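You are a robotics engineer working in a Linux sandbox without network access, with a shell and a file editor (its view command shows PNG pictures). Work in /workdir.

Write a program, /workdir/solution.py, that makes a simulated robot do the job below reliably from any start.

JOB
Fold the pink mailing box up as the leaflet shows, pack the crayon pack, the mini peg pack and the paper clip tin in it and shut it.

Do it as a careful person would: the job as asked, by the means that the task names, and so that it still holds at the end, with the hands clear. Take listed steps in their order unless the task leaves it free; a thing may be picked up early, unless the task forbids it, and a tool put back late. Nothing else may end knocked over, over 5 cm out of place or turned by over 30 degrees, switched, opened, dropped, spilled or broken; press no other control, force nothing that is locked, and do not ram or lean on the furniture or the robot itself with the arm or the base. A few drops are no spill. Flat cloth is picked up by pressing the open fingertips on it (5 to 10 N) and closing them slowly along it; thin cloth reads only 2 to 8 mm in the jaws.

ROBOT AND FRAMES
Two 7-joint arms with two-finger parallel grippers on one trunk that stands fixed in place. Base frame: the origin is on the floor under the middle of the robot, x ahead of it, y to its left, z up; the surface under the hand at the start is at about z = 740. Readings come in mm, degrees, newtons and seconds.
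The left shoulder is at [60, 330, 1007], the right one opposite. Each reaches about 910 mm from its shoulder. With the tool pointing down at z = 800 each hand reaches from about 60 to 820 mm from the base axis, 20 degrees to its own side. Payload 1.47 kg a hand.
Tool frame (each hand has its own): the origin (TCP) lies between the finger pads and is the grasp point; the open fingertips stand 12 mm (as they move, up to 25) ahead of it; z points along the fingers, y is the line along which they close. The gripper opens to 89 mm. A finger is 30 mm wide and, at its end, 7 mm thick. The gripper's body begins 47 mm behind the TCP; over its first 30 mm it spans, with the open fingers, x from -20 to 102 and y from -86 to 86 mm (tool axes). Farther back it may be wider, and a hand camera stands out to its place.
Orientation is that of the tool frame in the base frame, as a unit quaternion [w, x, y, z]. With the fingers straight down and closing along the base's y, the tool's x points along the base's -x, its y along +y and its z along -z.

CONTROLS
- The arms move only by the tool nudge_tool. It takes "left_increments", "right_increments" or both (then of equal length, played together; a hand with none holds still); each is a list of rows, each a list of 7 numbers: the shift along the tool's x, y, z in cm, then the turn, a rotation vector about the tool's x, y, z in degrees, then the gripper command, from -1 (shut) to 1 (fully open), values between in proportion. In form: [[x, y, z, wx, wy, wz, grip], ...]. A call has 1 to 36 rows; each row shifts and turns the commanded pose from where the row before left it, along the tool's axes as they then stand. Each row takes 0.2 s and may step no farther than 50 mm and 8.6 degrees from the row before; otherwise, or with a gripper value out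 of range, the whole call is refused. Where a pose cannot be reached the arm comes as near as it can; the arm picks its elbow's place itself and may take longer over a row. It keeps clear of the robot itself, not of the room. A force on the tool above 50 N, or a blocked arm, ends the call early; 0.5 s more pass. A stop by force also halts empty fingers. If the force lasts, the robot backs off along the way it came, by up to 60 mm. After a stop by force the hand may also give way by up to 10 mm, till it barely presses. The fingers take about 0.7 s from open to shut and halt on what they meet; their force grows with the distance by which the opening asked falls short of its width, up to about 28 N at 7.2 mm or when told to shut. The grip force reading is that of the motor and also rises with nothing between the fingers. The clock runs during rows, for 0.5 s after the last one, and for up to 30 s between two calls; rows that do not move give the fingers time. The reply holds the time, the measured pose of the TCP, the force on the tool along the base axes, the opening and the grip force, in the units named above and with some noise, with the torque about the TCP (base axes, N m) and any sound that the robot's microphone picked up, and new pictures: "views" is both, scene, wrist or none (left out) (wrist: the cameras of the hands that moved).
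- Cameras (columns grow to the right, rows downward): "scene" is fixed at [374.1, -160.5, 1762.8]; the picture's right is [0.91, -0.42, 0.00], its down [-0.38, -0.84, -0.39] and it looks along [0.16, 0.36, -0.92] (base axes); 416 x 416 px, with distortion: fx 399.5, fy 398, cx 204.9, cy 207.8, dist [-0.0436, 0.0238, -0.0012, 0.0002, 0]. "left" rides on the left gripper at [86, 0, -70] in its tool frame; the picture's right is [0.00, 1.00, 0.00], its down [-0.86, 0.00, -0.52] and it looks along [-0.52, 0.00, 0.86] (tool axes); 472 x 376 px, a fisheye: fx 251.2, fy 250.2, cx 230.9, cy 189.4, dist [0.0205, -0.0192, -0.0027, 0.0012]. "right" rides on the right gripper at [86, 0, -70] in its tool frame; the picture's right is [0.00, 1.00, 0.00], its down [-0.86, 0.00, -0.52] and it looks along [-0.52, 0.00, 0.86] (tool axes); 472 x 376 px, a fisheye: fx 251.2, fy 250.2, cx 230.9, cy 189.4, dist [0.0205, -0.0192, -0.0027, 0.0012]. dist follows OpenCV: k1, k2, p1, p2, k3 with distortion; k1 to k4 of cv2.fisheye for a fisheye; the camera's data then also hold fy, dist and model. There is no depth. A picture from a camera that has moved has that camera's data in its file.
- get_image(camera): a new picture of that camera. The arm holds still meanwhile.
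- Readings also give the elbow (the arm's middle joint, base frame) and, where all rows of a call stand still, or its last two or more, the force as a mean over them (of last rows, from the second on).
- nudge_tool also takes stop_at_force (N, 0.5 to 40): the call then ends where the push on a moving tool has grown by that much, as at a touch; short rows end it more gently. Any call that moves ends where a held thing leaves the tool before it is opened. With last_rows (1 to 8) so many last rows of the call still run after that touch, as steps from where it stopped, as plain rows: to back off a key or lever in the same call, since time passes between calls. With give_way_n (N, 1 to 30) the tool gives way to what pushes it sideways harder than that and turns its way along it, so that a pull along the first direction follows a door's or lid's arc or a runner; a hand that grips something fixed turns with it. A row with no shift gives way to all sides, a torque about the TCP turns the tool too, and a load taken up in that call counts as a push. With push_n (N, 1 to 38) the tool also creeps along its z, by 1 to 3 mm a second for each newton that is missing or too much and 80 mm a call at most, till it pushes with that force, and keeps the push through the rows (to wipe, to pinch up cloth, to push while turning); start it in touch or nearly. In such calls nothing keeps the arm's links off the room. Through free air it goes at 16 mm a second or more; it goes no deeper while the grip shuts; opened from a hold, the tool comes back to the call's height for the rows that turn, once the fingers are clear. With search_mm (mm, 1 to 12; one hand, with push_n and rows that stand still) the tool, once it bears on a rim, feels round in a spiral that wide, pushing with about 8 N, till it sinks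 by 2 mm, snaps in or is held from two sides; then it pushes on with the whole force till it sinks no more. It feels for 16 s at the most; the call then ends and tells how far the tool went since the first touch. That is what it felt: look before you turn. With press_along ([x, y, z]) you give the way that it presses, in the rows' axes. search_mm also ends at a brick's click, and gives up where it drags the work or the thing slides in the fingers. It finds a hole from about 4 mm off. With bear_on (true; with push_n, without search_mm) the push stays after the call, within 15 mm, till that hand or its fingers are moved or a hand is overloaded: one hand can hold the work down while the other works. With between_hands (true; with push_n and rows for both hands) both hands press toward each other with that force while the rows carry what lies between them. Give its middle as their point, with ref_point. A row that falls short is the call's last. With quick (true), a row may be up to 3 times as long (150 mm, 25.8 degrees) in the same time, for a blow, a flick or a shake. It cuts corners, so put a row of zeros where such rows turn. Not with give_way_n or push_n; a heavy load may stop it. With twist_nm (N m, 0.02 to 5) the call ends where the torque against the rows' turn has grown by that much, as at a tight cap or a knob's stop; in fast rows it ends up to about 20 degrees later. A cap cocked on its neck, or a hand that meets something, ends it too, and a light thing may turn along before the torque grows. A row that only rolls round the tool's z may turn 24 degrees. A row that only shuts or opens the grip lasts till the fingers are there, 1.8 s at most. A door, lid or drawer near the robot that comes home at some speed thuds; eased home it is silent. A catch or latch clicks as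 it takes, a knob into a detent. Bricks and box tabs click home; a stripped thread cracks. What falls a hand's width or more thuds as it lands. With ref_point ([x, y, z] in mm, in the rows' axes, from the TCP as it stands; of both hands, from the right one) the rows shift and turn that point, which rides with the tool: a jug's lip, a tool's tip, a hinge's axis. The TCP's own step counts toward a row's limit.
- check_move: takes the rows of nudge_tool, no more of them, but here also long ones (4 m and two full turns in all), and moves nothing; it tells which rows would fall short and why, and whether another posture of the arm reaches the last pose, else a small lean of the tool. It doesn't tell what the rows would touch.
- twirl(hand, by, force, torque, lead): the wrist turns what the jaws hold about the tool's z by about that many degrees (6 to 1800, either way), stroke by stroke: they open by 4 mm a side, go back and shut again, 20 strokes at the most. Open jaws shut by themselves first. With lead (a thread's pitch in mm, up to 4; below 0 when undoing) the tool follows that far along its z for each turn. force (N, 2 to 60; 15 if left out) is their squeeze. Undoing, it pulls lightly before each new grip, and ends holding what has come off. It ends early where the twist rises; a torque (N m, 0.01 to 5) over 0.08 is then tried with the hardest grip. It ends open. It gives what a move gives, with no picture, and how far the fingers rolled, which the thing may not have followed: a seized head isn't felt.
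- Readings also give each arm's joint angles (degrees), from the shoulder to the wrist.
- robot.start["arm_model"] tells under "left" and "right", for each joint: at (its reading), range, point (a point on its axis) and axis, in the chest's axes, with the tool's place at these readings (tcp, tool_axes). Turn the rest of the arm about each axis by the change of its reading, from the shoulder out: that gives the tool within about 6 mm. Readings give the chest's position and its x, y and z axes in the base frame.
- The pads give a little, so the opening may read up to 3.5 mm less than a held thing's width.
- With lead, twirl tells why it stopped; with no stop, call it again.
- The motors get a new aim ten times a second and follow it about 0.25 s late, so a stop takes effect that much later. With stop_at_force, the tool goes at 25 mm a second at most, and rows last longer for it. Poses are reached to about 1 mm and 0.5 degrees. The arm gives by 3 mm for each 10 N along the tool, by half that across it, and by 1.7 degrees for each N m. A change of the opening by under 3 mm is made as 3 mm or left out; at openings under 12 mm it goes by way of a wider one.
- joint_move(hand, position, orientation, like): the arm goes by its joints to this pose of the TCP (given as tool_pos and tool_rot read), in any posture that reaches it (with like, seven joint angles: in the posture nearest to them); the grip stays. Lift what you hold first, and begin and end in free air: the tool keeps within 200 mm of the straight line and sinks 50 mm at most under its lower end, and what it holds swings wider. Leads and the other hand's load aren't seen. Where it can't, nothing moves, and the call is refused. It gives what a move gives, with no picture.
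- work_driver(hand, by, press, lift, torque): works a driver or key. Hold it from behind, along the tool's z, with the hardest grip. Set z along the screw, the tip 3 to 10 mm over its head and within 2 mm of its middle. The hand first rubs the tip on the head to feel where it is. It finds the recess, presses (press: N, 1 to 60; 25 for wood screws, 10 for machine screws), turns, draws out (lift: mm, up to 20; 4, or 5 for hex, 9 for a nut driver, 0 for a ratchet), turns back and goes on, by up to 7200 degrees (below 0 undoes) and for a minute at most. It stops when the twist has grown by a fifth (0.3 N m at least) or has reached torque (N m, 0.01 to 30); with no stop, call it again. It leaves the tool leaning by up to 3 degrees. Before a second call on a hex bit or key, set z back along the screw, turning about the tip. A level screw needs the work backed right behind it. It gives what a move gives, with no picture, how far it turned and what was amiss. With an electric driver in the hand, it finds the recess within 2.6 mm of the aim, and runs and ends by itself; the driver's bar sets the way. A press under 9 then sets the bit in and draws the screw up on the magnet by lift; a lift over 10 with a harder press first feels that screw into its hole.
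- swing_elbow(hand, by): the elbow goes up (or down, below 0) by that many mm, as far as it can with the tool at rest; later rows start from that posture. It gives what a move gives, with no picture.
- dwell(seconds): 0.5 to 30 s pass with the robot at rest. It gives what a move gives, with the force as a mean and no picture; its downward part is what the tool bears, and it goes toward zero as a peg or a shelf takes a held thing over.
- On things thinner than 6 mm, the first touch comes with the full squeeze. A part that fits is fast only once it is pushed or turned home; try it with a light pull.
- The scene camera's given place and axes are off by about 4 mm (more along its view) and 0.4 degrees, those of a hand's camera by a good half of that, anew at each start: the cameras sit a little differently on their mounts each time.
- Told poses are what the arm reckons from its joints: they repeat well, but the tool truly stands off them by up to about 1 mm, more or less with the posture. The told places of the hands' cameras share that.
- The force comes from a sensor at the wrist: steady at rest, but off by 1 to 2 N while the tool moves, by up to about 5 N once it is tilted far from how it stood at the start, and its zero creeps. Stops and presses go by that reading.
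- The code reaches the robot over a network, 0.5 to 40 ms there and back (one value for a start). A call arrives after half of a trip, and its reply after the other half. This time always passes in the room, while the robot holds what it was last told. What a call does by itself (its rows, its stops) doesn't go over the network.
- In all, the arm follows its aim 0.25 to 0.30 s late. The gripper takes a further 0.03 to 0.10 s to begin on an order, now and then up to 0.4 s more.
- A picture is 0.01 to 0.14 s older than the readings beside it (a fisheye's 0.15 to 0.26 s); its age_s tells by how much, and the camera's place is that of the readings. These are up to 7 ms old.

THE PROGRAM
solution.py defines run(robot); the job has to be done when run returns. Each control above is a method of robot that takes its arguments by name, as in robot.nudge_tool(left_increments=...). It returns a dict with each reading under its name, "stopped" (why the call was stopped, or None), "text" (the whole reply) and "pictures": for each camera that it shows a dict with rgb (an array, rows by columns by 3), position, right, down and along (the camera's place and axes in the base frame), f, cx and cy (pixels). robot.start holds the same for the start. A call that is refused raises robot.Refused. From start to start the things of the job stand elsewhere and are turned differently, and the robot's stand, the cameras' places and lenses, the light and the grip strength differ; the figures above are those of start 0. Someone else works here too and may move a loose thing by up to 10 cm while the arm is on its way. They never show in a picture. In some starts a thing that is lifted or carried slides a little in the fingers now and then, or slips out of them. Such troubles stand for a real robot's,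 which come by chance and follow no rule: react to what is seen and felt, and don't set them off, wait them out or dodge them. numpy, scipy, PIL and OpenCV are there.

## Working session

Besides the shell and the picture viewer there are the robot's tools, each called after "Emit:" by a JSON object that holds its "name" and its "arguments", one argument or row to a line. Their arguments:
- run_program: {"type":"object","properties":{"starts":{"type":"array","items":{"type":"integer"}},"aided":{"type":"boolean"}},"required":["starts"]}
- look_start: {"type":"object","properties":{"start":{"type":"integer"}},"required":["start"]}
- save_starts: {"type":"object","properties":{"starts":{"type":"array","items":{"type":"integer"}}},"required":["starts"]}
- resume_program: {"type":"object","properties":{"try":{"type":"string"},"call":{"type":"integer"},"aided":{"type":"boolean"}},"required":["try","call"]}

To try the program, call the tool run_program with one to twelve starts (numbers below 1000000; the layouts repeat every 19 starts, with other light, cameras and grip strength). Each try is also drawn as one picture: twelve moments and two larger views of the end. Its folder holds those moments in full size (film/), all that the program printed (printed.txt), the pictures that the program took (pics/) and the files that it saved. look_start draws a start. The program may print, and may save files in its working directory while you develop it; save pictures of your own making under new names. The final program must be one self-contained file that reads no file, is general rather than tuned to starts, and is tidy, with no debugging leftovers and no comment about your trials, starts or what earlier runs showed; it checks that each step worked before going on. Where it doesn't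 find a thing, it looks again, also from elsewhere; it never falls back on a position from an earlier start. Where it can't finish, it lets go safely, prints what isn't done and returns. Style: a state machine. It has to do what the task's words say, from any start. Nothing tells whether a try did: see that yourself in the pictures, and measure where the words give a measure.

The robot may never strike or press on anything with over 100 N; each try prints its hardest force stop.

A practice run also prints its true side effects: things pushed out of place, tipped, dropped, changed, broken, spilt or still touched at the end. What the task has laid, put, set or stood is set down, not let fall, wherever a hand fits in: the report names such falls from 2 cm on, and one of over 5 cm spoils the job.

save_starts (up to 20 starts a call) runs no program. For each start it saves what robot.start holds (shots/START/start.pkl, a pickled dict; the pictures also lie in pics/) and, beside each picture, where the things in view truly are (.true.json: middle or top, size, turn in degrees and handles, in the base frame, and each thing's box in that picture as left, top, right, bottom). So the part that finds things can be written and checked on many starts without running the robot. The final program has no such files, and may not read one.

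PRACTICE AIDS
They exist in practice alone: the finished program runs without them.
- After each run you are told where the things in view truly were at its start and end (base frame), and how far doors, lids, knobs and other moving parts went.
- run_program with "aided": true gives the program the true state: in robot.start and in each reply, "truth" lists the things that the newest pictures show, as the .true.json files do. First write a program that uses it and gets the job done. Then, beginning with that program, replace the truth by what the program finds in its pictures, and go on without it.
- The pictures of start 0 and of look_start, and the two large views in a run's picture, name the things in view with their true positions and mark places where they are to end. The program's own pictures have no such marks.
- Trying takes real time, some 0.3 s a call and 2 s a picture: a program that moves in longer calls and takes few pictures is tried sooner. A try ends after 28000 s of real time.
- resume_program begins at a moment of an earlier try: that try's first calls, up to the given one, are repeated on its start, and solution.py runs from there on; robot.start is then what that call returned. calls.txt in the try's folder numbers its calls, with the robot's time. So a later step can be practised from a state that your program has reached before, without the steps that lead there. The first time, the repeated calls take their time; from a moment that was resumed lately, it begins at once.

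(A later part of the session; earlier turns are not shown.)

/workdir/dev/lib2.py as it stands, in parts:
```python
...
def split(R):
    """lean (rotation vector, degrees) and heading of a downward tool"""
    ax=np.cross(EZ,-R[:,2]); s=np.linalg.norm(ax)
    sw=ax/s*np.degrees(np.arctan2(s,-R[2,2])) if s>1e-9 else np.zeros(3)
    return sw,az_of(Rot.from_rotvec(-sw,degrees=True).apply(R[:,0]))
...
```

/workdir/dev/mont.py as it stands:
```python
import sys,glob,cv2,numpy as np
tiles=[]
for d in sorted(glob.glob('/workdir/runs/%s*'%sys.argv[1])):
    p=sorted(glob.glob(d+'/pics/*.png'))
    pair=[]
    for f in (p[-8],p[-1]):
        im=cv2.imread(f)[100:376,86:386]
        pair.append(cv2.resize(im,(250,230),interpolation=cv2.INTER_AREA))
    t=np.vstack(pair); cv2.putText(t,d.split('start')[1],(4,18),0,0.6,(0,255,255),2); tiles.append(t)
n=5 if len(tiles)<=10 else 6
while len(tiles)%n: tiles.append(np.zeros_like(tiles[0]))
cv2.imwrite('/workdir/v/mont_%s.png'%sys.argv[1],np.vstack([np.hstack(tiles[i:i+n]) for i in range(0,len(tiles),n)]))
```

View /workdir/v/mont_090.png

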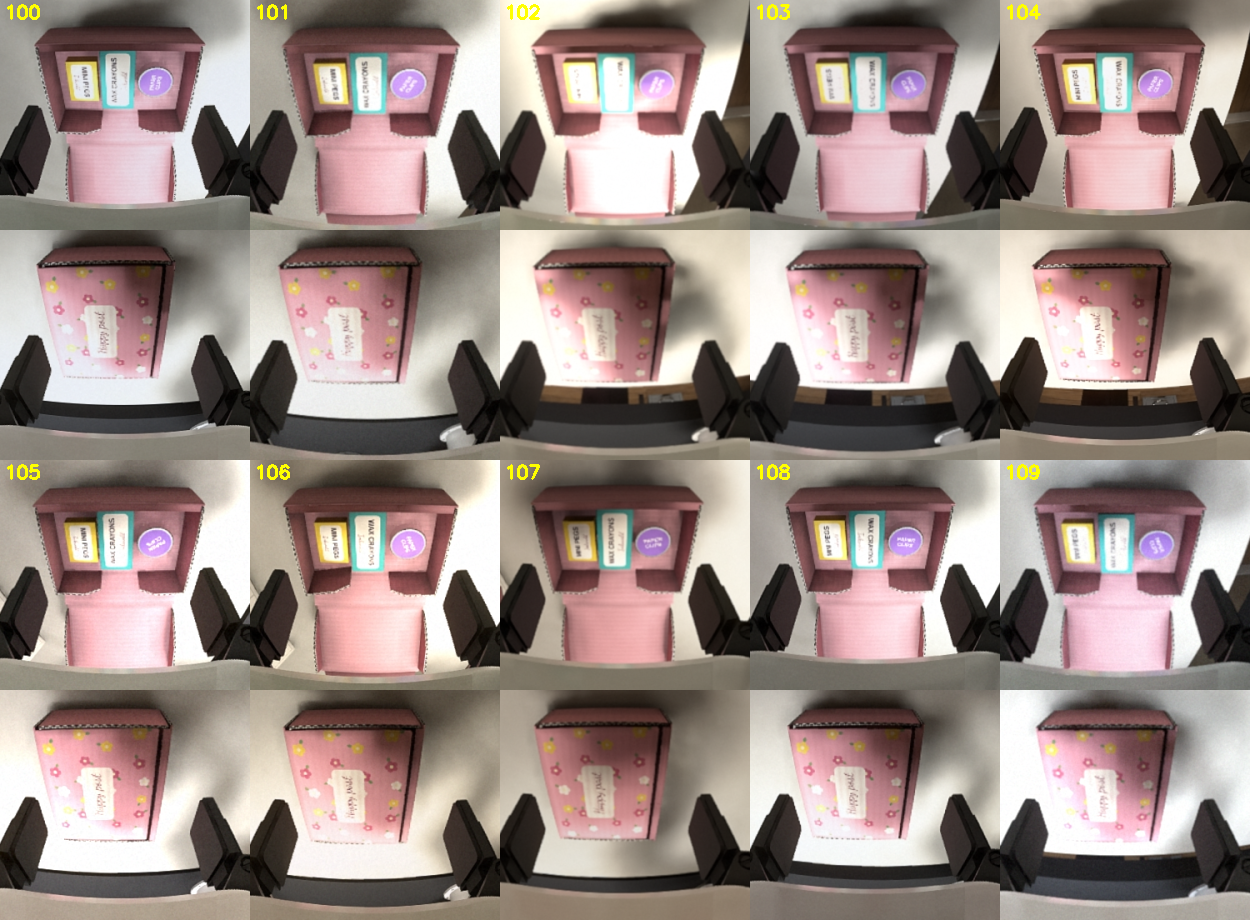

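Emit:
{"name": "run_program", "arguments": {
  "starts": [110,111,112,113,114,115,116,117,118]
}}

```text
start 110: the program ran to its end; ended at 882 s after 397 calls; force stops 0; side effects: none; picture: runs/091_start110/film.png
truly, at the start (base frame, mm): pink mailing box middle [594.0, 40.0, 741.0], turned 84.0 degrees; crayon pack middle [647.0, -191.0, 748.0], turned 109.0 degrees; pink mailing box inside top [592.0, 41.0, 743.0], turned 84.0 degrees; mini peg pack middle [557.0, 456.0, 748.0], turned -173.0 degrees; paper clip tin middle [742.0, -158.0, 748.0], turned -10.0 degrees; pink mailing box right back ear middle [514.0, 163.0, 741.0], turned to 0.0 degrees (shut 90.0, open 0.0); pink mailing box right lid wing middle [422.0, 162.0, 741.0], turned to 0.0 degrees (shut 90.0, open 0.0); pink mailing box right side middle [606.0, 153.0, 741.0], turned to -0.0 degrees (shut 90.0, open 0.0); pink mailing box left back ear middle [490.0, -62.0, 741.0], turned to 0.0 degrees (shut 90.0, open 0.0); pink mailing box back wall middle [501.0, 51.0, 741.0], turned to -0.0 degrees (shut 90.0, open 0.0); pink mailing box left lid wing middle [400.0, -40.0, 741.0], turned to 0.0 degrees (shut 90.0, open 0.0); pink mailing box lid middle [414.0, 60.0, 741.0], turned to -0.0 degrees (shut 90.0, open 0.0); pink mailing box right front ear middle [698.0, 143.0, 741.0], turned to -0.0 degrees (shut 90.0, open 0.0); pink mailing box left side middle [582.0, -72.0, 741.0], turned to -0.0 degrees (shut 90.0, open 0.0); pink mailing box lid flap middle [331.0, 69.0, 741.0], turned to 0.0 degrees (shut 90.0, open 0.0); pink mailing box front wall middle [687.0, 30.0, 741.0], turned to -0.0 degrees (shut 90.0, open 0.0)
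truly, at the end (base frame, mm): pink mailing box middle [478.0, -55.0, 741.0], turned -1.0 degrees; pink mailing box wall top middle [477.0, -118.0, 794.0], turned to 91.3 degrees (shut 90.0, open 0.0); pink mailing box front wall middle [476.0, -122.0, 768.0], turned to 89.5 degrees (shut 90.0, open 0.0); pink mailing box lid flap middle [477.0, -110.0, 775.0], turned to 88.5 degrees (shut 90.0, open 0.0); pink mailing box inner wall middle [477.0, -115.0, 768.0], turned to 88.0 degrees (shut 90.0, open 0.0); pink mailing box right front ear middle [534.0, -120.0, 768.0], turned to 89.6 degrees (shut 90.0, open 0.0); pink mailing box lid middle [478.0, -48.0, 796.0], turned to 91.1 degrees (shut 90.0, open 0.0); pink mailing box left side middle [392.0, -53.0, 768.0], turned to 90.4 degrees (shut 90.0, open 0.0); pink mailing box right lid wing middle [559.0, -53.0, 776.0], turned to 93.9 degrees (shut 90.0, open 0.0); pink mailing box right side middle [565.0, -57.0, 768.0], turned to 89.4 degrees (shut 90.0, open 0.0); pink mailing box back wall middle [480.0, 13.0, 768.0], turned to 87.5 degrees (shut 90.0, open 0.0); pink mailing box right back ear middle [537.0, 7.0, 768.0], turned to 89.4 degrees (shut 90.0, open 0.0)
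truly, parts that move: pink mailing box right back ear turns from 90 (shut) to 0 (open) degrees: 0 at the start, -2 to 165.9 on the way, 89.4 at the end; pink mailing box right lid wing turns from 90 (shut) to 0 (open) degrees: 0 at the start, 0 to 161.5 on the way, 93.9 at the end; pink mailing box right side turns from 90 (shut) to 0 (open) degrees: -0 at the start, -0 to 135.4 on the way, 89.4 at the end; pink mailing box left back ear turns from 90 (shut) to 0 (open) degrees: 0 at the start, -3.7 to 169.1 on the way, 89.9 at the end; pink mailing box back wall turns from 90 (shut) to 0 (open) degrees: -0 at the start, -1.4 to 90.8 on the way, 87.5 at the end; pink mailing box left lid wing turns from 90 (shut) to 0 (open) degrees: 0 at the start, 0 to 154.2 on the way, 89.7 at the end; pink mailing box lid turns from 90 (shut) to 0 (open) degrees: -0 at the start, -0.3 to 91.1 on the way, 91.1 at the end; pink mailing box right front ear turns from 90 (shut) to 0 (open) degrees: -0 at the start, -2.1 to 145.6 on the way, 89.6 at the end
The box is folded, packed and shut.

start 111: the program ran to its end; ended at 839 s after 388 calls; force stops 0; side effects: none; picture: runs/091_start111/film.png
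truly, at the start (base frame, mm): pink mailing box middle [497.0, 69.0, 741.0], turned 37.0 degrees; crayon pack middle [590.0, -202.0, 748.0], turned 91.0 degrees; pink mailing box inside top [496.0, 70.0, 743.0], turned 37.0 degrees; mini peg pack middle [682.0, 274.0, 748.0], turned -118.0 degrees; paper clip tin middle [675.0, -126.0, 748.0], turned -38.0 degrees; pink mailing box right lid wing middle [469.0, 278.0, 741.0], turned to 0.0 degrees (shut 90.0, open 0.0); pink mailing box right back ear middle [533.0, 211.0, 741.0], turned to 0.0 degrees (shut 90.0, open 0.0); pink mailing box lid middle [389.0, 215.0, 741.0], turned to -0.0 degrees (shut 90.0, open 0.0); pink mailing box back wall middle [442.0, 144.0, 741.0], turned to -0.0 degrees (shut 90.0, open 0.0); pink mailing box lid flap middle [340.0, 282.0, 741.0], turned to 0.0 degrees (shut 90.0, open 0.0); pink mailing box right side middle [588.0, 136.0, 741.0], turned to -0.0 degrees (shut 90.0, open 0.0); pink mailing box left lid wing middle [306.0, 157.0, 741.0], turned to 0.0 degrees (shut 90.0, open 0.0); pink mailing box left back ear middle [351.0, 76.0, 741.0], turned to 0.0 degrees (shut 90.0, open 0.0); pink mailing box right front ear middle [643.0, 62.0, 741.0], turned to -0.0 degrees (shut 90.0, open 0.0); pink mailing box left side middle [406.0, 2.0, 741.0], turned to -0.0 degrees (shut 90.0, open 0.0); pink mailing box front wall middle [553.0, -6.0, 741.0], turned to -0.0 degrees (shut 90.0, open 0.0)
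truly, at the end (base frame, mm): pink mailing box middle [477.0, -60.0, 741.0], turned -2.0 degrees; pink mailing box wall top middle [475.0, -124.0, 794.0], turned to 91.5 degrees (shut 90.0, open 0.0); pink mailing box front wall middle [475.0, -127.0, 768.0], turned to 89.5 degrees (shut 90.0, open 0.0); pink mailing box inner wall middle [475.0, -120.0, 768.0], turned to 87.7 degrees (shut 90.0, open 0.0); pink mailing box lid flap middle [475.0, -115.0, 770.0], turned to 86.3 degrees (shut 90.0, open 0.0); pink mailing box right front ear middle [532.0, -125.0, 768.0], turned to 89.6 degrees (shut 90.0, open 0.0); pink mailing box lid middle [477.0, -53.0, 793.0], turned to 93.5 degrees (shut 90.0, open 0.0); pink mailing box left side middle [391.0, -57.0, 768.0], turned to 90.8 degrees (shut 90.0, open 0.0); pink mailing box left lid wing middle [396.0, -53.0, 774.0], turned to 92.3 degrees (shut 90.0, open 0.0); pink mailing box right lid wing middle [559.0, -58.0, 774.0], turned to 91.9 degrees (shut 90.0, open 0.0); pink mailing box right side middle [563.0, -63.0, 768.0], turned to 90.6 degrees (shut 90.0, open 0.0); pink mailing box back wall middle [479.0, 7.0, 768.0], turned to 87.7 degrees (shut 90.0, open 0.0); pink mailing box right back ear middle [536.0, 1.0, 768.0], turned to 89.5 degrees (shut 90.0, open 0.0)
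truly, parts that move: pink mailing box right lid wing turns from 90 (shut) to 0 (open) degrees: 0 at the start, 0 to 158.2 on the way, 91.9 at the end; pink mailing box right back ear turns from 90 (shut) to 0 (open) degrees: 0 at the start, -2.3 to 157.3 on the way, 89.5 at the end; pink mailing box lid turns from 90 (shut) to 0 (open) degrees: -0 at the start, -0.4 to 93.5 on the way, 93.5 at the end; pink mailing box back wall turns from 90 (shut) to 0 (open) degrees: -0 at the start, -1.4 to 90.5 on the way, 87.7 at the end; pink mailing box lid flap turns from 90 (shut) to 0 (open) degrees: 0 at the start, 0 to 109.6 on the way, 86.3 at the end; pink mailing box right side turns from 90 (shut) to 0 (open) degrees: -0 at the start, -0 to 135.6 on the way, 90.6 at the end; pink mailing box left lid wing turns from 90 (shut) to 0 (open) degrees: 0 at the start, 0 to 158.5 on the way, 92.3 at the end; pink mailing box left back ear turns from 90 (shut) to 0 (open) degrees: 0 at the start, -5.2 to 158.3 on the way, 89.5 at the end
The box is folded, packed and shut.

start 112: the program ran to its end; ended at 850 s after 398 calls; force stops 0; side effects: none; picture: runs/091_start112/film.png
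truly, at the start (base frame, mm): pink mailing box middle [595.0, 8.0, 741.0], turned 4.0 degrees; crayon pack middle [551.0, -288.0, 748.0], turned -48.0 degrees; pink mailing box inside top [595.0, 10.0, 743.0], turned 4.0 degrees; mini peg pack middle [603.0, 374.0, 748.0], turned -173.0 degrees; paper clip tin middle [866.0, -221.0, 748.0], turned 48.0 degrees; pink mailing box left lid wing middle [481.0, 185.0, 741.0], turned to 0.0 degrees (shut 90.0, open 0.0); pink mailing box left back ear middle [476.0, 93.0, 741.0], turned to 0.0 degrees (shut 90.0, open 0.0); pink mailing box lid middle [582.0, 189.0, 741.0], turned to -0.0 degrees (shut 90.0, open 0.0); pink mailing box lid flap middle [577.0, 272.0, 741.0], turned to 0.0 degrees (shut 90.0, open 0.0); pink mailing box back wall middle [589.0, 101.0, 741.0], turned to -0.0 degrees (shut 90.0, open 0.0); pink mailing box left side middle [482.0, 0.0, 741.0], turned to -0.0 degrees (shut 90.0, open 0.0); pink mailing box right lid wing middle [684.0, 199.0, 741.0], turned to 0.0 degrees (shut 90.0, open 0.0); pink mailing box left front ear middle [489.0, -92.0, 741.0], turned to -0.0 degrees (shut 90.0, open 0.0); pink mailing box right back ear middle [701.0, 108.0, 741.0], turned to 0.0 degrees (shut 90.0, open 0.0); pink mailing box inner wall middle [606.0, -144.0, 741.0], turned to -0.0 degrees (shut 90.0, open 0.0); pink mailing box wall top middle [604.0, -115.0, 741.0], turned to -0.0 degrees (shut 90.0, open 0.0)
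truly, at the end (base frame, mm): pink mailing box middle [476.0, -51.0, 741.0], turned -2.0 degrees; pink mailing box wall top middle [474.0, -114.0, 794.0], turned to 91.1 degrees (shut 90.0, open 0.0); pink mailing box front wall middle [474.0, -117.0, 768.0], turned to 89.5 degrees (shut 90.0, open 0.0); pink mailing box lid flap middle [474.0, -106.0, 776.0], turned to 88.5 degrees (shut 90.0, open 0.0); pink mailing box inner wall middle [474.0, -110.0, 768.0], turned to 88.1 degrees (shut 90.0, open 0.0); pink mailing box right front ear middle [531.0, -115.0, 768.0], turned to 89.6 degrees (shut 90.0, open 0.0); pink mailing box lid middle [476.0, -43.0, 796.0], turned to 91.0 degrees (shut 90.0, open 0.0); pink mailing box left lid wing middle [395.0, -45.0, 776.0], turned to 93.0 degrees (shut 90.0, open 0.0); pink mailing box left side middle [389.0, -48.0, 768.0], turned to 89.4 degrees (shut 90.0, open 0.0); pink mailing box right lid wing middle [557.0, -49.0, 776.0], turned to 92.1 degrees (shut 90.0, open 0.0); pink mailing box right side middle [562.0, -53.0, 768.0], turned to 90.4 degrees (shut 90.0, open 0.0); pink mailing box back wall middle [478.0, 17.0, 768.0], turned to 87.5 degrees (shut 90.0, open 0.0); pink mailing box right back ear middle [535.0, 11.0, 768.0], turned to 89.5 degrees (shut 90.0, open 0.0)
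truly, parts that move: pink mailing box left lid wing turns from 90 (shut) to 0 (open) degrees: 0 at the start, 0 to 159.8 on the way, 93 at the end; pink mailing box left back ear turns from 90 (shut) to 0 (open) degrees: 0 at the start, -1.2 to 158.3 on the way, 89.4 at the end; pink mailing box lid turns from 90 (shut) to 0 (open) degrees: -0 at the start, -0.2 to 91 on the way, 91 at the end; pink mailing box lid flap turns from 90 (shut) to 0 (open) degrees: 0 at the start, 0 to 107.8 on the way, 88.5 at the end; pink mailing box back wall turns from 90 (shut) to 0 (open) degrees: -0 at the start, -1.3 to 90.5 on the way, 87.5 at the end; pink mailing box left side turns from 90 (shut) to 0 (open) degrees: -0 at the start, -0 to 134.9 on the way, 89.4 at the end; pink mailing box right lid wing turns from 90 (shut) to 0 (open) degrees: 0 at the start, 0 to 158.2 on the way, 92.1 at the end; pink mailing box left front ear turns from 90 (shut) to 0 (open) degrees: -0 at the start, -1.2 to 146.6 on the way, 89.6 at the end
The box is folded, packed and shut.

start 113: the program ran to its end; ended at 1065 s after 477 calls; force stops 0; side effects: none; picture: runs/091_start113/film.png
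truly, at the start (base frame, mm): pink mailing box middle [606.0, 52.0, 741.0], turned 12.0 degrees; crayon pack middle [566.0, -215.0, 748.0], turned -56.0 degrees; pink mailing box inside top [606.0, 54.0, 743.0], turned 12.0 degrees; mini peg pack middle [466.0, 426.0, 748.0], turned -162.0 degrees; paper clip tin middle [442.0, -239.0, 748.0], turned -152.0 degrees; pink mailing box left front ear middle [515.0, -62.0, 741.0], turned to -0.0 degrees (shut 90.0, open 0.0); pink mailing box inner wall middle [638.0, -97.0, 741.0], turned to -0.0 degrees (shut 90.0, open 0.0); pink mailing box wall top middle [632.0, -69.0, 741.0], turned to -0.0 degrees (shut 90.0, open 0.0); pink mailing box front wall middle [626.0, -39.0, 741.0], turned to -0.0 degrees (shut 90.0, open 0.0); pink mailing box left lid wing middle [468.0, 211.0, 741.0], turned to 0.0 degrees (shut 90.0, open 0.0); pink mailing box left back ear middle [476.0, 119.0, 741.0], turned to 0.0 degrees (shut 90.0, open 0.0); pink mailing box left side middle [495.0, 28.0, 741.0], turned to -0.0 degrees (shut 90.0, open 0.0); pink mailing box lid middle [569.0, 229.0, 741.0], turned to -0.0 degrees (shut 90.0, open 0.0); pink mailing box back wall middle [587.0, 143.0, 741.0], turned to -0.0 degrees (shut 90.0, open 0.0); pink mailing box lid flap middle [551.0, 311.0, 741.0], turned to 0.0 degrees (shut 90.0, open 0.0); pink mailing box right front ear middle [736.0, -15.0, 741.0], turned to -0.0 degrees (shut 90.0, open 0.0)
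truly, at the end (base frame, mm): pink mailing box middle [477.0, -56.0, 741.0], turned -3.0 degrees; pink mailing box wall top middle [474.0, -119.0, 794.0], turned to 90.9 degrees (shut 90.0, open 0.0); pink mailing box front wall middle [474.0, -123.0, 768.0], turned to 89.5 degrees (shut 90.0, open 0.0); pink mailing box inner wall middle [474.0, -116.0, 768.0], turned to 88.4 degrees (shut 90.0, open 0.0); pink mailing box lid flap middle [474.0, -111.0, 772.0], turned to 87.1 degrees (shut 90.0, open 0.0); pink mailing box right front ear middle [531.0, -122.0, 768.0], turned to 89.6 degrees (shut 90.0, open 0.0); pink mailing box lid middle [478.0, -49.0, 794.0], turned to 92.6 degrees (shut 90.0, open 0.0); pink mailing box left lid wing middle [396.0, -47.0, 775.0], turned to 92.1 degrees (shut 90.0, open 0.0); pink mailing box left side middle [391.0, -51.0, 768.0], turned to 90.0 degrees (shut 90.0, open 0.0); pink mailing box right lid wing middle [558.0, -56.0, 775.0], turned to 93.8 degrees (shut 90.0, open 0.0); pink mailing box right side middle [564.0, -61.0, 768.0], turned to 89.6 degrees (shut 90.0, open 0.0); pink mailing box back wall middle [481.0, 12.0, 768.0], turned to 87.6 degrees (shut 90.0, open 0.0); pink mailing box right back ear middle [538.0, 4.0, 768.0], turned to 89.5 degrees (shut 90.0, open 0.0)
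truly, parts that move: pink mailing box left front ear turns from 90 (shut) to 0 (open) degrees: -0 at the start, -5.9 to 148.3 on the way, 89.6 at the end; pink mailing box inner wall turns from 90 (shut) to 0 (open) degrees: -0 at the start, -0 to 139.3 on the way, 88.4 at the end; pink mailing box wall top turns from 90 (shut) to 0 (open) degrees: -0 at the start, -0 to 94.4 on the way, 90.9 at the end; pink mailing box front wall turns from 90 (shut) to 0 (open) degrees: -0 at the start, -0.2 to 91.4 on the way, 89.5 at the end; pink mailing box left lid wing turns from 90 (shut) to 0 (open) degrees: 0 at the start, 0 to 157.7 on the way, 92.1 at the end; pink mailing box left back ear turns from 90 (shut) to 0 (open) degrees: 0 at the start, -5.8 to 169.9 on the way, 89.5 at the end; pink mailing box left side turns from 90 (shut) to 0 (open) degrees: -0 at the start, -0 to 137.5 on the way, 90 at the end; pink mailing box lid turns from 90 (shut) to 0 (open) degrees: -0 at the start, -0.3 to 92.6 on the way, 92.6 at the end
Could not bring the blank within reach: stopped in row 8 (right hand): the held thing left the tool; the commanded pose is now the measured one.
Could not pack the things: stopped in row 6 (right hand): the held thing left the tool; the commanded pose is now the measured one.
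The box is folded, packed and shut.

start 114: the program ran to its end; ended at 845 s after 403 calls; force stops 0; side effects: none; picture: runs/091_start114/film.png
truly, at the start (base frame, mm): pink mailing box middle [472.0, 255.0, 741.0], turned 63.0 degrees; crayon pack middle [613.0, -31.0, 748.0], turned -136.0 degrees; pink mailing box inside top [471.0, 256.0, 743.0], turned 63.0 degrees; mini peg pack middle [613.0, 440.0, 748.0], turned -38.0 degrees; paper clip tin middle [534.0, -144.0, 748.0], turned -92.0 degrees; pink mailing box right back ear middle [441.0, 398.0, 741.0], turned to 0.0 degrees (shut 90.0, open 0.0); pink mailing box right lid wing middle [353.0, 429.0, 741.0], turned to 0.0 degrees (shut 90.0, open 0.0); pink mailing box right side middle [523.0, 356.0, 741.0], turned to -0.0 degrees (shut 90.0, open 0.0); pink mailing box back wall middle [389.0, 297.0, 741.0], turned to -0.0 degrees (shut 90.0, open 0.0); pink mailing box left front ear middle [504.0, 113.0, 741.0], turned to -0.0 degrees (shut 90.0, open 0.0); pink mailing box lid middle [310.0, 337.0, 741.0], turned to -0.0 degrees (shut 90.0, open 0.0); pink mailing box right front ear middle [606.0, 314.0, 741.0], turned to -0.0 degrees (shut 90.0, open 0.0); pink mailing box left side middle [421.0, 154.0, 741.0], turned to -0.0 degrees (shut 90.0, open 0.0); pink mailing box lid flap middle [236.0, 374.0, 741.0], turned to 0.0 degrees (shut 90.0, open 0.0); pink mailing box front wall middle [556.0, 213.0, 741.0], turned to -0.0 degrees (shut 90.0, open 0.0); pink mailing box left back ear middle [339.0, 196.0, 741.0], turned to 0.0 degrees (shut 90.0, open 0.0)
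truly, at the end (base frame, mm): pink mailing box middle [478.0, -54.0, 741.0], turned -2.0 degrees; pink mailing box wall top middle [476.0, -117.0, 795.0], turned to 89.7 degrees (shut 90.0, open 0.0); pink mailing box front wall middle [476.0, -120.0, 768.0], turned to 89.5 degrees (shut 90.0, open 0.0); pink mailing box lid flap middle [476.0, -109.0, 774.0], turned to 87.9 degrees (shut 90.0, open 0.0); pink mailing box inner wall middle [476.0, -113.0, 768.0], turned to 89.5 degrees (shut 90.0, open 0.0); pink mailing box right front ear middle [533.0, -119.0, 768.0], turned to 89.6 degrees (shut 90.0, open 0.0); pink mailing box lid middle [478.0, -46.0, 795.0], turned to 91.7 degrees (shut 90.0, open 0.0); pink mailing box left side middle [391.0, -51.0, 768.0], turned to 89.3 degrees (shut 90.0, open 0.0); pink mailing box right lid wing middle [559.0, -52.0, 776.0], turned to 92.4 degrees (shut 90.0, open 0.0); pink mailing box right side middle [564.0, -56.0, 768.0], turned to 90.8 degrees (shut 90.0, open 0.0); pink mailing box back wall middle [480.0, 14.0, 768.0], turned to 87.6 degrees (shut 90.0, open 0.0); pink mailing box right back ear middle [537.0, 8.0, 768.0], turned to 89.5 degrees (shut 90.0, open 0.0)
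truly, parts that move: pink mailing box right back ear turns from 90 (shut) to 0 (open) degrees: 0 at the start, -3.1 to 156.4 on the way, 89.5 at the end; pink mailing box right lid wing turns from 90 (shut) to 0 (open) degrees: 0 at the start, 0 to 159 on the way, 92.4 at the end; pink mailing box right side turns from 90 (shut) to 0 (open) degrees: -0 at the start, -0 to 136 on the way, 90.8 at the end; pink mailing box back wall turns from 90 (shut) to 0 (open) degrees: -0 at the start, -1.3 to 90.5 on the way, 87.6 at the end; pink mailing box left front ear turns from 90 (shut) to 0 (open) degrees: -0 at the start, -4.5 to 147.4 on the way, 89.6 at the end; pink mailing box lid turns from 90 (shut) to 0 (open) degrees: -0 at the start, -0.2 to 91.7 on the way, 91.7 at the end; pink mailing box right front ear turns from 90 (shut) to 0 (open) degrees: -0 at the start, -3.1 to 147.9 on the way, 89.6 at the end; pink mailing box left side turns from 90 (shut) to 0 (open) degrees: -0 at the start, -0 to 136.8 on the way, 89.3 at the end
The box is folded, packed and shut.

start 115: the program ran to its end; ended at 916 s after 433 calls; force stops 0; side effects: none; picture: runs/091_start115/film.png
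truly, at the start (base frame, mm): pink mailing box middle [503.0, 45.0, 741.0], turned 84.0 degrees; crayon pack middle [651.0, -227.0, 748.0], turned 111.0 degrees; pink mailing box inside top [501.0, 45.0, 743.0], turned 84.0 degrees; mini peg pack middle [633.0, 335.0, 748.0], turned -12.0 degrees; paper clip tin middle [834.0, -315.0, 748.0], turned -79.0 degrees; pink mailing box right side middle [515.0, 157.0, 741.0], turned to -0.0 degrees (shut 90.0, open 0.0); pink mailing box right back ear middle [423.0, 167.0, 741.0], turned to 0.0 degrees (shut 90.0, open 0.0); pink mailing box right front ear middle [607.0, 147.0, 741.0], turned to -0.0 degrees (shut 90.0, open 0.0); pink mailing box right lid wing middle [331.0, 166.0, 741.0], turned to 0.0 degrees (shut 90.0, open 0.0); pink mailing box back wall middle [410.0, 55.0, 741.0], turned to -0.0 degrees (shut 90.0, open 0.0); pink mailing box front wall middle [596.0, 35.0, 741.0], turned to -0.0 degrees (shut 90.0, open 0.0); pink mailing box wall top middle [625.0, 32.0, 741.0], turned to -0.0 degrees (shut 90.0, open 0.0); pink mailing box lid middle [323.0, 64.0, 741.0], turned to -0.0 degrees (shut 90.0, open 0.0); pink mailing box inner wall middle [655.0, 28.0, 741.0], turned to -0.0 degrees (shut 90.0, open 0.0); pink mailing box left side middle [491.0, -68.0, 741.0], turned to -0.0 degrees (shut 90.0, open 0.0); pink mailing box left back ear middle [399.0, -58.0, 741.0], turned to 0.0 degrees (shut 90.0, open 0.0)
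truly, at the end (base frame, mm): pink mailing box middle [476.0, -51.0, 741.0], turned -4.0 degrees; pink mailing box wall top middle [472.0, -115.0, 794.0], turned to 91.5 degrees (shut 90.0, open 0.0); pink mailing box front wall middle [471.0, -118.0, 768.0], turned to 89.5 degrees (shut 90.0, open 0.0); pink mailing box lid flap middle [472.0, -106.0, 774.0], turned to 88.0 degrees (shut 90.0, open 0.0); pink mailing box inner wall middle [472.0, -111.0, 768.0], turned to 87.7 degrees (shut 90.0, open 0.0); pink mailing box right front ear middle [529.0, -118.0, 768.0], turned to 89.6 degrees (shut 90.0, open 0.0); pink mailing box lid middle [476.0, -44.0, 795.0], turned to 91.7 degrees (shut 90.0, open 0.0); pink mailing box left lid wing middle [395.0, -42.0, 776.0], turned to 92.2 degrees (shut 90.0, open 0.0); pink mailing box left side middle [390.0, -45.0, 768.0], turned to 90.5 degrees (shut 90.0, open 0.0); pink mailing box right lid wing middle [557.0, -53.0, 776.0], turned to 92.3 degrees (shut 90.0, open 0.0); pink mailing box right side middle [562.0, -57.0, 768.0], turned to 89.9 degrees (shut 90.0, open 0.0); pink mailing box back wall middle [480.0, 16.0, 768.0], turned to 87.6 degrees (shut 90.0, open 0.0); pink mailing box right back ear middle [537.0, 8.0, 768.0], turned to 89.5 degrees (shut 90.0, open 0.0)
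truly, parts that move: pink mailing box right side turns from 90 (shut) to 0 (open) degrees: -0 at the start, -0 to 135.5 on the way, 89.9 at the end; pink mailing box right back ear turns from 90 (shut) to 0 (open) degrees: 0 at the start, -2.3 to 156.8 on the way, 89.5 at the end; pink mailing box right front ear turns from 90 (shut) to 0 (open) degrees: -0 at the start, -2.3 to 148.3 on the way, 89.6 at the end; pink mailing box right lid wing turns from 90 (shut) to 0 (open) degrees: 0 at the start, 0 to 159 on the way, 92.3 at the end; pink mailing box back wall turns from 90 (shut) to 0 (open) degrees: -0 at the start, -1.3 to 90.5 on the way, 87.6 at the end; pink mailing box front wall turns from 90 (shut) to 0 (open) degrees: -0 at the start, -0.2 to 90.9 on the way, 89.5 at the end; pink mailing box wall top turns from 90 (shut) to 0 (open) degrees: -0 at the start, -0.7 to 94.6 on the way, 91.5 at the end; pink mailing box lid turns from 90 (shut) to 0 (open) degrees: -0 at the start, -0.5 to 91.7 on the way, 91.7 at the end
Could not shut the lid: the lid stays ajar.
The box is folded, packed and shut.

start 116: the program ran to its end; ended at 841 s after 391 calls; force stops 0; side effects: none; picture: runs/091_start116/film.png
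truly, at the start (base frame, mm): pink mailing box middle [573.0, 132.0, 741.0], turned 7.0 degrees; crayon pack middle [728.0, -230.0, 748.0], turned -30.0 degrees; pink mailing box inside top [573.0, 134.0, 743.0], turned 7.0 degrees; mini peg pack middle [802.0, 112.0, 748.0], turned 176.0 degrees; paper clip tin middle [769.0, -43.0, 748.0], turned 158.0 degrees; pink mailing box left lid wing middle [449.0, 303.0, 741.0], turned to 0.0 degrees (shut 90.0, open 0.0); pink mailing box left back ear middle [449.0, 210.0, 741.0], turned to 0.0 degrees (shut 90.0, open 0.0); pink mailing box lid middle [550.0, 312.0, 741.0], turned to -0.0 degrees (shut 90.0, open 0.0); pink mailing box back wall middle [561.0, 225.0, 741.0], turned to -0.0 degrees (shut 90.0, open 0.0); pink mailing box left side middle [461.0, 118.0, 741.0], turned to -0.0 degrees (shut 90.0, open 0.0); pink mailing box lid flap middle [540.0, 395.0, 741.0], turned to 0.0 degrees (shut 90.0, open 0.0); pink mailing box left front ear middle [472.0, 26.0, 741.0], turned to -0.0 degrees (shut 90.0, open 0.0); pink mailing box right lid wing middle [651.0, 328.0, 741.0], turned to 0.0 degrees (shut 90.0, open 0.0); pink mailing box inner wall middle [592.0, -19.0, 741.0], turned to -0.0 degrees (shut 90.0, open 0.0); pink mailing box right back ear middle [674.0, 238.0, 741.0], turned to 0.0 degrees (shut 90.0, open 0.0); pink mailing box wall top middle [588.0, 10.0, 741.0], turned to -0.0 degrees (shut 90.0, open 0.0)
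truly, at the end (base frame, mm): pink mailing box middle [477.0, -56.0, 741.0], turned -4.0 degrees; pink mailing box wall top middle [473.0, -120.0, 794.0], turned to 91.0 degrees (shut 90.0, open 0.0); pink mailing box front wall middle [473.0, -123.0, 768.0], turned to 89.5 degrees (shut 90.0, open 0.0); pink mailing box inner wall middle [473.0, -116.0, 768.0], turned to 88.2 degrees (shut 90.0, open 0.0); pink mailing box lid flap middle [473.0, -111.0, 772.0], turned to 87.3 degrees (shut 90.0, open 0.0); pink mailing box right front ear middle [530.0, -123.0, 768.0], turned to 89.6 degrees (shut 90.0, open 0.0); pink mailing box lid middle [478.0, -49.0, 794.0], turned to 92.4 degrees (shut 90.0, open 0.0); pink mailing box left side middle [391.0, -51.0, 768.0], turned to 90.9 degrees (shut 90.0, open 0.0); pink mailing box right lid wing middle [559.0, -57.0, 775.0], turned to 91.8 degrees (shut 90.0, open 0.0); pink mailing box right side middle [564.0, -62.0, 768.0], turned to 89.4 degrees (shut 90.0, open 0.0); pink mailing box back wall middle [481.0, 11.0, 768.0], turned to 87.6 degrees (shut 90.0, open 0.0); pink mailing box right back ear middle [539.0, 3.0, 768.0], turned to 89.5 degrees (shut 90.0, open 0.0)
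truly, parts that move: pink mailing box left lid wing turns from 90 (shut) to 0 (open) degrees: 0 at the start, 0 to 159.8 on the way, 93.1 at the end; pink mailing box left back ear turns from 90 (shut) to 0 (open) degrees: 0 at the start, -3.6 to 157.7 on the way, 89.5 at the end; pink mailing box lid turns from 90 (shut) to 0 (open) degrees: -0 at the start, -0.2 to 92.4 on the way, 92.4 at the end; pink mailing box back wall turns from 90 (shut) to 0 (open) degrees: -0 at the start, -1.3 to 90.5 on the way, 87.6 at the end; pink mailing box left side turns from 90 (shut) to 0 (open) degrees: -0 at the start, -0 to 136.3 on the way, 90.9 at the end; pink mailing box lid flap turns from 90 (shut) to 0 (open) degrees: 0 at the start, 0 to 109.3 on the way, 87.3 at the end; pink mailing box left front ear turns from 90 (shut) to 0 (open) degrees: -0 at the start, -3.6 to 148.9 on the way, 89.6 at the end; pink mailing box right lid wing turns from 90 (shut) to 0 (open) degrees: 0 at the start, 0 to 157.9 on the way, 91.8 at the end
The box is folded, packed and shut.

start 117: the program ran to its end; ended at 852 s after 398 calls; force stops 0; side effects: none; picture: runs/091_start117/film.png
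truly, at the start (base frame, mm): pink mailing box middle [575.0, -143.0, 741.0], turned 92.0 degrees; crayon pack middle [505.0, -380.0, 748.0], turned -167.0 degrees; pink mailing box inside top [573.0, -143.0, 743.0], turned 92.0 degrees; mini peg pack middle [512.0, 80.0, 748.0], turned 168.0 degrees; paper clip tin middle [637.0, -360.0, 748.0], turned 62.0 degrees; pink mailing box right back ear middle [478.0, -33.0, 741.0], turned to 0.0 degrees (shut 90.0, open 0.0); pink mailing box right lid wing middle [387.0, -48.0, 741.0], turned to 0.0 degrees (shut 90.0, open 0.0); pink mailing box right side middle [571.0, -29.0, 741.0], turned to -0.0 degrees (shut 90.0, open 0.0); pink mailing box left lid wing middle [394.0, -251.0, 741.0], turned to 0.0 degrees (shut 90.0, open 0.0); pink mailing box back wall middle [482.0, -146.0, 741.0], turned to -0.0 degrees (shut 90.0, open 0.0); pink mailing box lid middle [394.0, -149.0, 741.0], turned to -0.0 degrees (shut 90.0, open 0.0); pink mailing box left back ear middle [486.0, -259.0, 741.0], turned to 0.0 degrees (shut 90.0, open 0.0); pink mailing box right front ear middle [663.0, -26.0, 741.0], turned to -0.0 degrees (shut 90.0, open 0.0); pink mailing box lid flap middle [310.0, -152.0, 741.0], turned to 0.0 degrees (shut 90.0, open 0.0); pink mailing box left side middle [579.0, -256.0, 741.0], turned to -0.0 degrees (shut 90.0, open 0.0); pink mailing box front wall middle [668.0, -139.0, 741.0], turned to -0.0 degrees (shut 90.0, open 0.0)
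truly, at the end (base frame, mm): pink mailing box middle [478.0, -54.0, 741.0], turned -1.0 degrees; pink mailing box wall top middle [477.0, -118.0, 795.0], turned to 90.3 degrees (shut 90.0, open 0.0); pink mailing box front wall middle [477.0, -121.0, 768.0], turned to 89.5 degrees (shut 90.0, open 0.0); pink mailing box lid flap middle [477.0, -110.0, 775.0], turned to 88.4 degrees (shut 90.0, open 0.0); pink mailing box inner wall middle [477.0, -114.0, 768.0], turned to 88.9 degrees (shut 90.0, open 0.0); pink mailing box right front ear middle [535.0, -118.0, 768.0], turned to 89.6 degrees (shut 90.0, open 0.0); pink mailing box lid middle [478.0, -47.0, 796.0], turned to 91.2 degrees (shut 90.0, open 0.0); pink mailing box left side middle [392.0, -53.0, 768.0], turned to 90.5 degrees (shut 90.0, open 0.0); pink mailing box right lid wing middle [559.0, -51.0, 776.0], turned to 92.3 degrees (shut 90.0, open 0.0); pink mailing box right side middle [565.0, -55.0, 768.0], turned to 89.3 degrees (shut 90.0, open 0.0); pink mailing box back wall middle [478.0, 13.0, 768.0], turned to 87.5 degrees (shut 90.0, open 0.0); pink mailing box right back ear middle [536.0, 9.0, 768.0], turned to 89.4 degrees (shut 90.0, open 0.0)
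truly, parts that move: pink mailing box right back ear turns from 90 (shut) to 0 (open) degrees: 0 at the start, -3.4 to 156.9 on the way, 89.4 at the end; pink mailing box right lid wing turns from 90 (shut) to 0 (open) degrees: 0 at the start, 0 to 159.4 on the way, 92.3 at the end; pink mailing box right side turns from 90 (shut) to 0 (open) degrees: -0 at the start, -0 to 136.2 on the way, 89.3 at the end; pink mailing box left lid wing turns from 90 (shut) to 0 (open) degrees: 0 at the start, 0 to 158.7 on the way, 92.4 at the end; pink mailing box back wall turns from 90 (shut) to 0 (open) degrees: -0 at the start, -1.3 to 90.5 on the way, 87.5 at the end; pink mailing box lid turns from 90 (shut) to 0 (open) degrees: -0 at the start, -0.3 to 91.2 on the way, 91.2 at the end; pink mailing box left back ear turns from 90 (shut) to 0 (open) degrees: 0 at the start, -3.4 to 157.9 on the way, 89.5 at the end; pink mailing box right front ear turns from 90 (shut) to 0 (open) degrees: -0 at the start, -3.4 to 149.1 on the way, 89.6 at the end
The box is folded, packed and shut.

start 118: the program ran to its end; ended at 830 s after 394 calls; force stops 0; side effects: none; picture: runs/091_start118/film.png
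truly, at the start (base frame, mm): pink mailing box middle [529.0, 113.0, 741.0], turned 58.0 degrees; crayon pack middle [619.0, -254.0, 748.0], turned -44.0 degrees; pink mailing box inside top [527.0, 114.0, 743.0], turned 58.0 degrees; mini peg pack middle [781.0, 269.0, 748.0], turned -28.0 degrees; paper clip tin middle [505.0, -256.0, 748.0], turned 33.0 degrees; pink mailing box right back ear middle [509.0, 258.0, 741.0], turned to 0.0 degrees (shut 90.0, open 0.0); pink mailing box back wall middle [449.0, 162.0, 741.0], turned to -0.0 degrees (shut 90.0, open 0.0); pink mailing box right side middle [588.0, 209.0, 741.0], turned to -0.0 degrees (shut 90.0, open 0.0); pink mailing box right lid wing middle [425.0, 296.0, 741.0], turned to 0.0 degrees (shut 90.0, open 0.0); pink mailing box lid middle [374.0, 208.0, 741.0], turned to -0.0 degrees (shut 90.0, open 0.0); pink mailing box left back ear middle [391.0, 65.0, 741.0], turned to 0.0 degrees (shut 90.0, open 0.0); pink mailing box right front ear middle [667.0, 161.0, 741.0], turned to -0.0 degrees (shut 90.0, open 0.0); pink mailing box lid flap middle [303.0, 251.0, 741.0], turned to 0.0 degrees (shut 90.0, open 0.0); pink mailing box front wall middle [608.0, 64.0, 741.0], turned to -0.0 degrees (shut 90.0, open 0.0); pink mailing box left lid wing middle [318.0, 123.0, 741.0], turned to 0.0 degrees (shut 90.0, open 0.0); pink mailing box left side middle [469.0, 16.0, 741.0], turned to -0.0 degrees (shut 90.0, open 0.0)
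truly, at the end (base frame, mm): pink mailing box middle [481.0, -56.0, 741.0], turned -1.0 degrees; pink mailing box wall top middle [480.0, -119.0, 795.0], turned to 88.8 degrees (shut 90.0, open 0.0); pink mailing box front wall middle [480.0, -123.0, 768.0], turned to 89.5 degrees (shut 90.0, open 0.0); pink mailing box lid flap middle [480.0, -111.0, 775.0], turned to 88.2 degrees (shut 90.0, open 0.0); pink mailing box inner wall middle [480.0, -116.0, 769.0], turned to 90.4 degrees (shut 90.0, open 0.0); pink mailing box right front ear middle [537.0, -121.0, 768.0], turned to 89.6 degrees (shut 90.0, open 0.0); pink mailing box lid middle [481.0, -49.0, 796.0], turned to 91.4 degrees (shut 90.0, open 0.0); pink mailing box left lid wing middle [400.0, -50.0, 776.0], turned to 93.1 degrees (shut 90.0, open 0.0); pink mailing box left side middle [394.0, -54.0, 768.0], turned to 89.2 degrees (shut 90.0, open 0.0); pink mailing box right lid wing middle [563.0, -54.0, 776.0], turned to 92.5 degrees (shut 90.0, open 0.0); pink mailing box right side middle [568.0, -58.0, 768.0], turned to 89.2 degrees (shut 90.0, open 0.0); pink mailing box back wall middle [483.0, 12.0, 768.0], turned to 87.5 degrees (shut 90.0, open 0.0); pink mailing box right back ear middle [540.0, 6.0, 768.0], turned to 89.4 degrees (shut 90.0, open 0.0)
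truly, parts that move: pink mailing box right back ear turns from 90 (shut) to 0 (open) degrees: 0 at the start, -3.1 to 155 on the way, 89.4 at the end; pink mailing box back wall turns from 90 (shut) to 0 (open) degrees: -0 at the start, -1.1 to 90.5 on the way, 87.5 at the end; pink mailing box right side turns from 90 (shut) to 0 (open) degrees: -0 at the start, -0 to 136.1 on the way, 89.2 at the end; pink mailing box right lid wing turns from 90 (shut) to 0 (open) degrees: 0 at the start, 0 to 159.3 on the way, 92.5 at the end; pink mailing box lid turns from 90 (shut) to 0 (open) degrees: -0 at the start, -0.2 to 91.4 on the way, 91.4 at the end; pink mailing box left back ear turns from 90 (shut) to 0 (open) degrees: 0 at the start, -3 to 157.9 on the way, 89.4 at the end; pink mailing box right front ear turns from 90 (shut) to 0 (open) degrees: -0 at the start, -3.2 to 146.7 on the way, 89.6 at the end; pink mailing box lid flap turns from 90 (shut) to 0 (open) degrees: 0 at the start, 0 to 110.6 on the way, 88.2 at the end
The box is folded, packed and shut.
```

```bash
cd /workdir && python3 dev/mont.py 091; ls runs/091_start115/pics | grep png | tail -24 | tr '\n' ' '; python3 - <<'E'
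import glob,cv2,numpy as np
p=sorted(glob.glob('/workdir/runs/091_start115/pics/*.png'))[-20:]
t=[]
for f in p:
    im=cv2.resize(cv2.imread(f),(260,207),interpolation=cv2.INTER_AREA); cv2.putText(im,f.split('/')[-1][:-4],(4,18),0,0.55,(0,255,255),2); t.append(im)
cv2.imwrite('/workdir/v/s115.png',np.vstack([np.hstack(t[i:i+5]) for i in range(0,20,5)]))
E
```

```text
356_left.png 367_left.png 370_right.png 377_right.png 379_right.png 389_right.png 391_right.png 394_right.png 400_left.png 401_right.png 410_left.png 411_right.png 427_right.png 429_right.png 439_left.png 440_right.png 443_right.png 445_right.png 451_left.png 452_right.png 462_left.png 463_right.png 479_right.png 481_right.png 
```

View /workdir/v/mont_091.png

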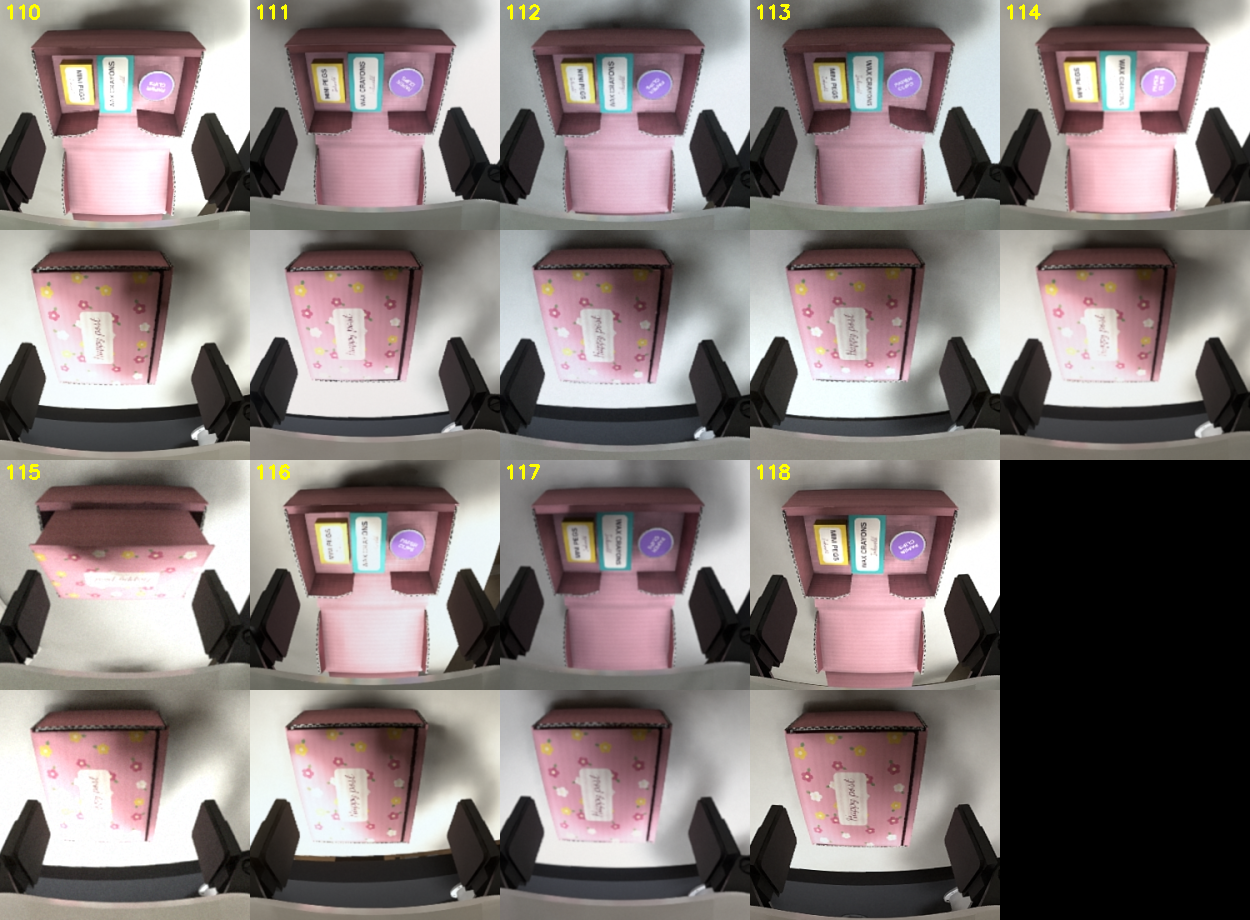

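View /workdir/v/s115.png

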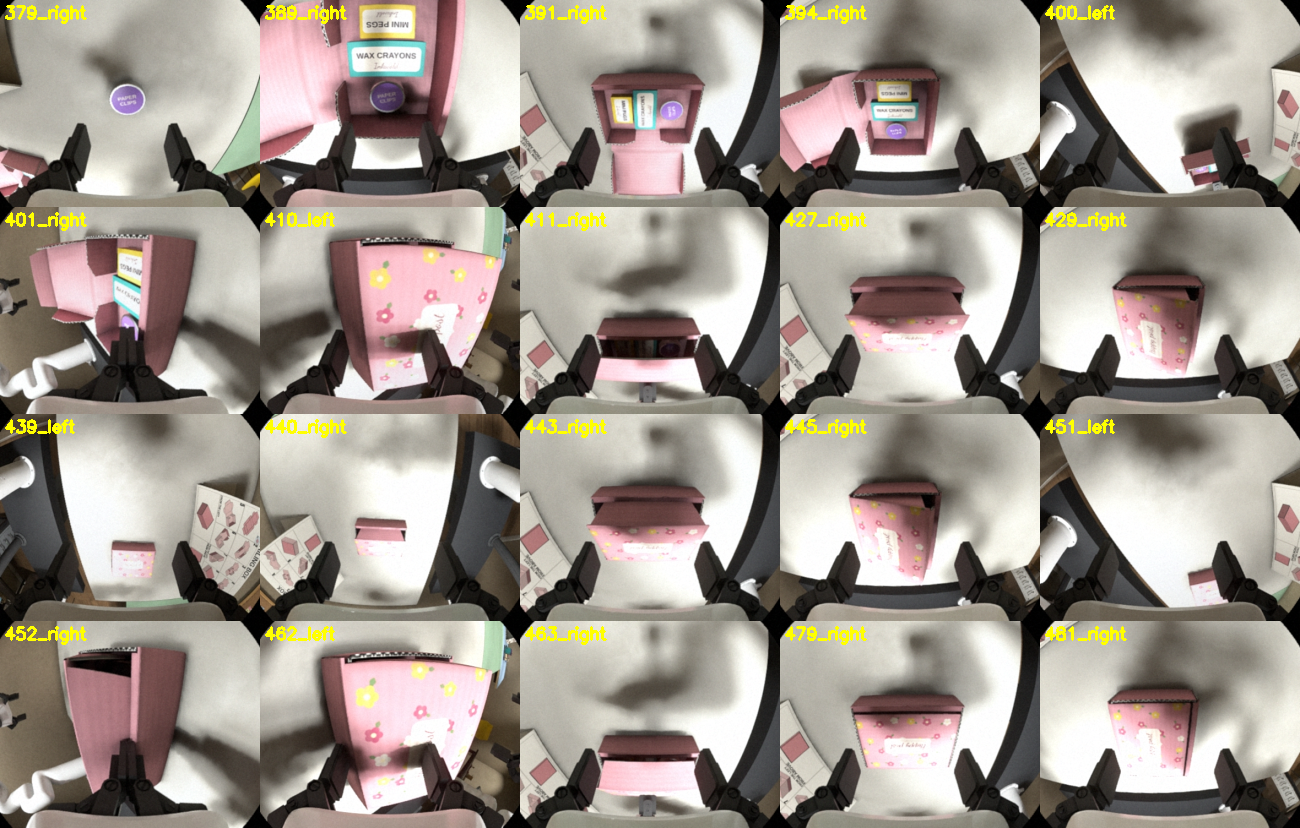

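```bash
cd /workdir && sed -n '366,392p' runs/091_start115/calls.txt | tr '\n' ';'; cat > solution.py <<'E'
def show(r, tag):
    t = {x['name'].replace('pink mailing box ', ''): x for x in r.get('truth', [])}
    print(tag, {k: t[k].get('now') for k in ('lid', 'lid flap', 'back wall', 'left lid wing', 'right lid wing') if k in t}, t.get('pink mailing box', {}).get('centre'), t.get('pink mailing box', {}).get('yaw'),
          r['left_tool_pos'], r['left_contact_force'], r['left_width'])
def run(robot):
    show(robot.get_image(camera='left'), 'left')
    show(robot.get_image(camera='right'), 'right')
    for i in range(6):
        r = robot.nudge_tool(left_increments=[[0, 0, 0, 0, 0, 0, 70 / 44.5 - 1]] * 2) if i == 0 else None
        import numpy as np
        from scipy.spatial.transform import Rotation
        w, x, y, z = robot.start['left_tool_rot']
        d = np.array([0, 0, -0.15]) @ Rotation.from_quat([x, y, z, w]).as_matrix()
        r = robot.nudge_tool(left_increments=[[*map(float, d), 0, 0, 0, 70 / 44.5 - 1], [0, 0, 0, 0, 0, 0, 70 / 44.5 - 1], [0, 0, 0, 0, 0, 0, 70 / 44.5 - 1]], views='wrist')
        show(r, 'down %d %s' % (i, [l for l in r['text'].split('\n') if 'heard' in l]))
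E
```

```text
366 776.5 s nudge_tool;367 777.6 s nudge_tool;368 779.0 s nudge_tool;369 782.7 s nudge_tool;370 783.9 s nudge_tool;371 785.8 s nudge_tool;372 787.4 s nudge_tool;373 789.2 s nudge_tool;374 790.2 s nudge_tool;375 798.7 s dwell;376 800.6 s nudge_tool;377 802.8 s nudge_tool;378 806.8 s nudge_tool;379 809.3 s nudge_tool;380 809.3 s get_image;381 813.5 s nudge_tool;382 813.5 s get_image;383 814.8 s nudge_tool;384 815.5 s nudge_tool;385 819.7 s nudge_tool;386 820.5 s joint_move;387 821.6 s nudge_tool;388 824.2 s nudge_tool;389 825.3 s joint_move;390 826.4 s nudge_tool;391 826.5 s get_image;392 826.5 s get_image;
```

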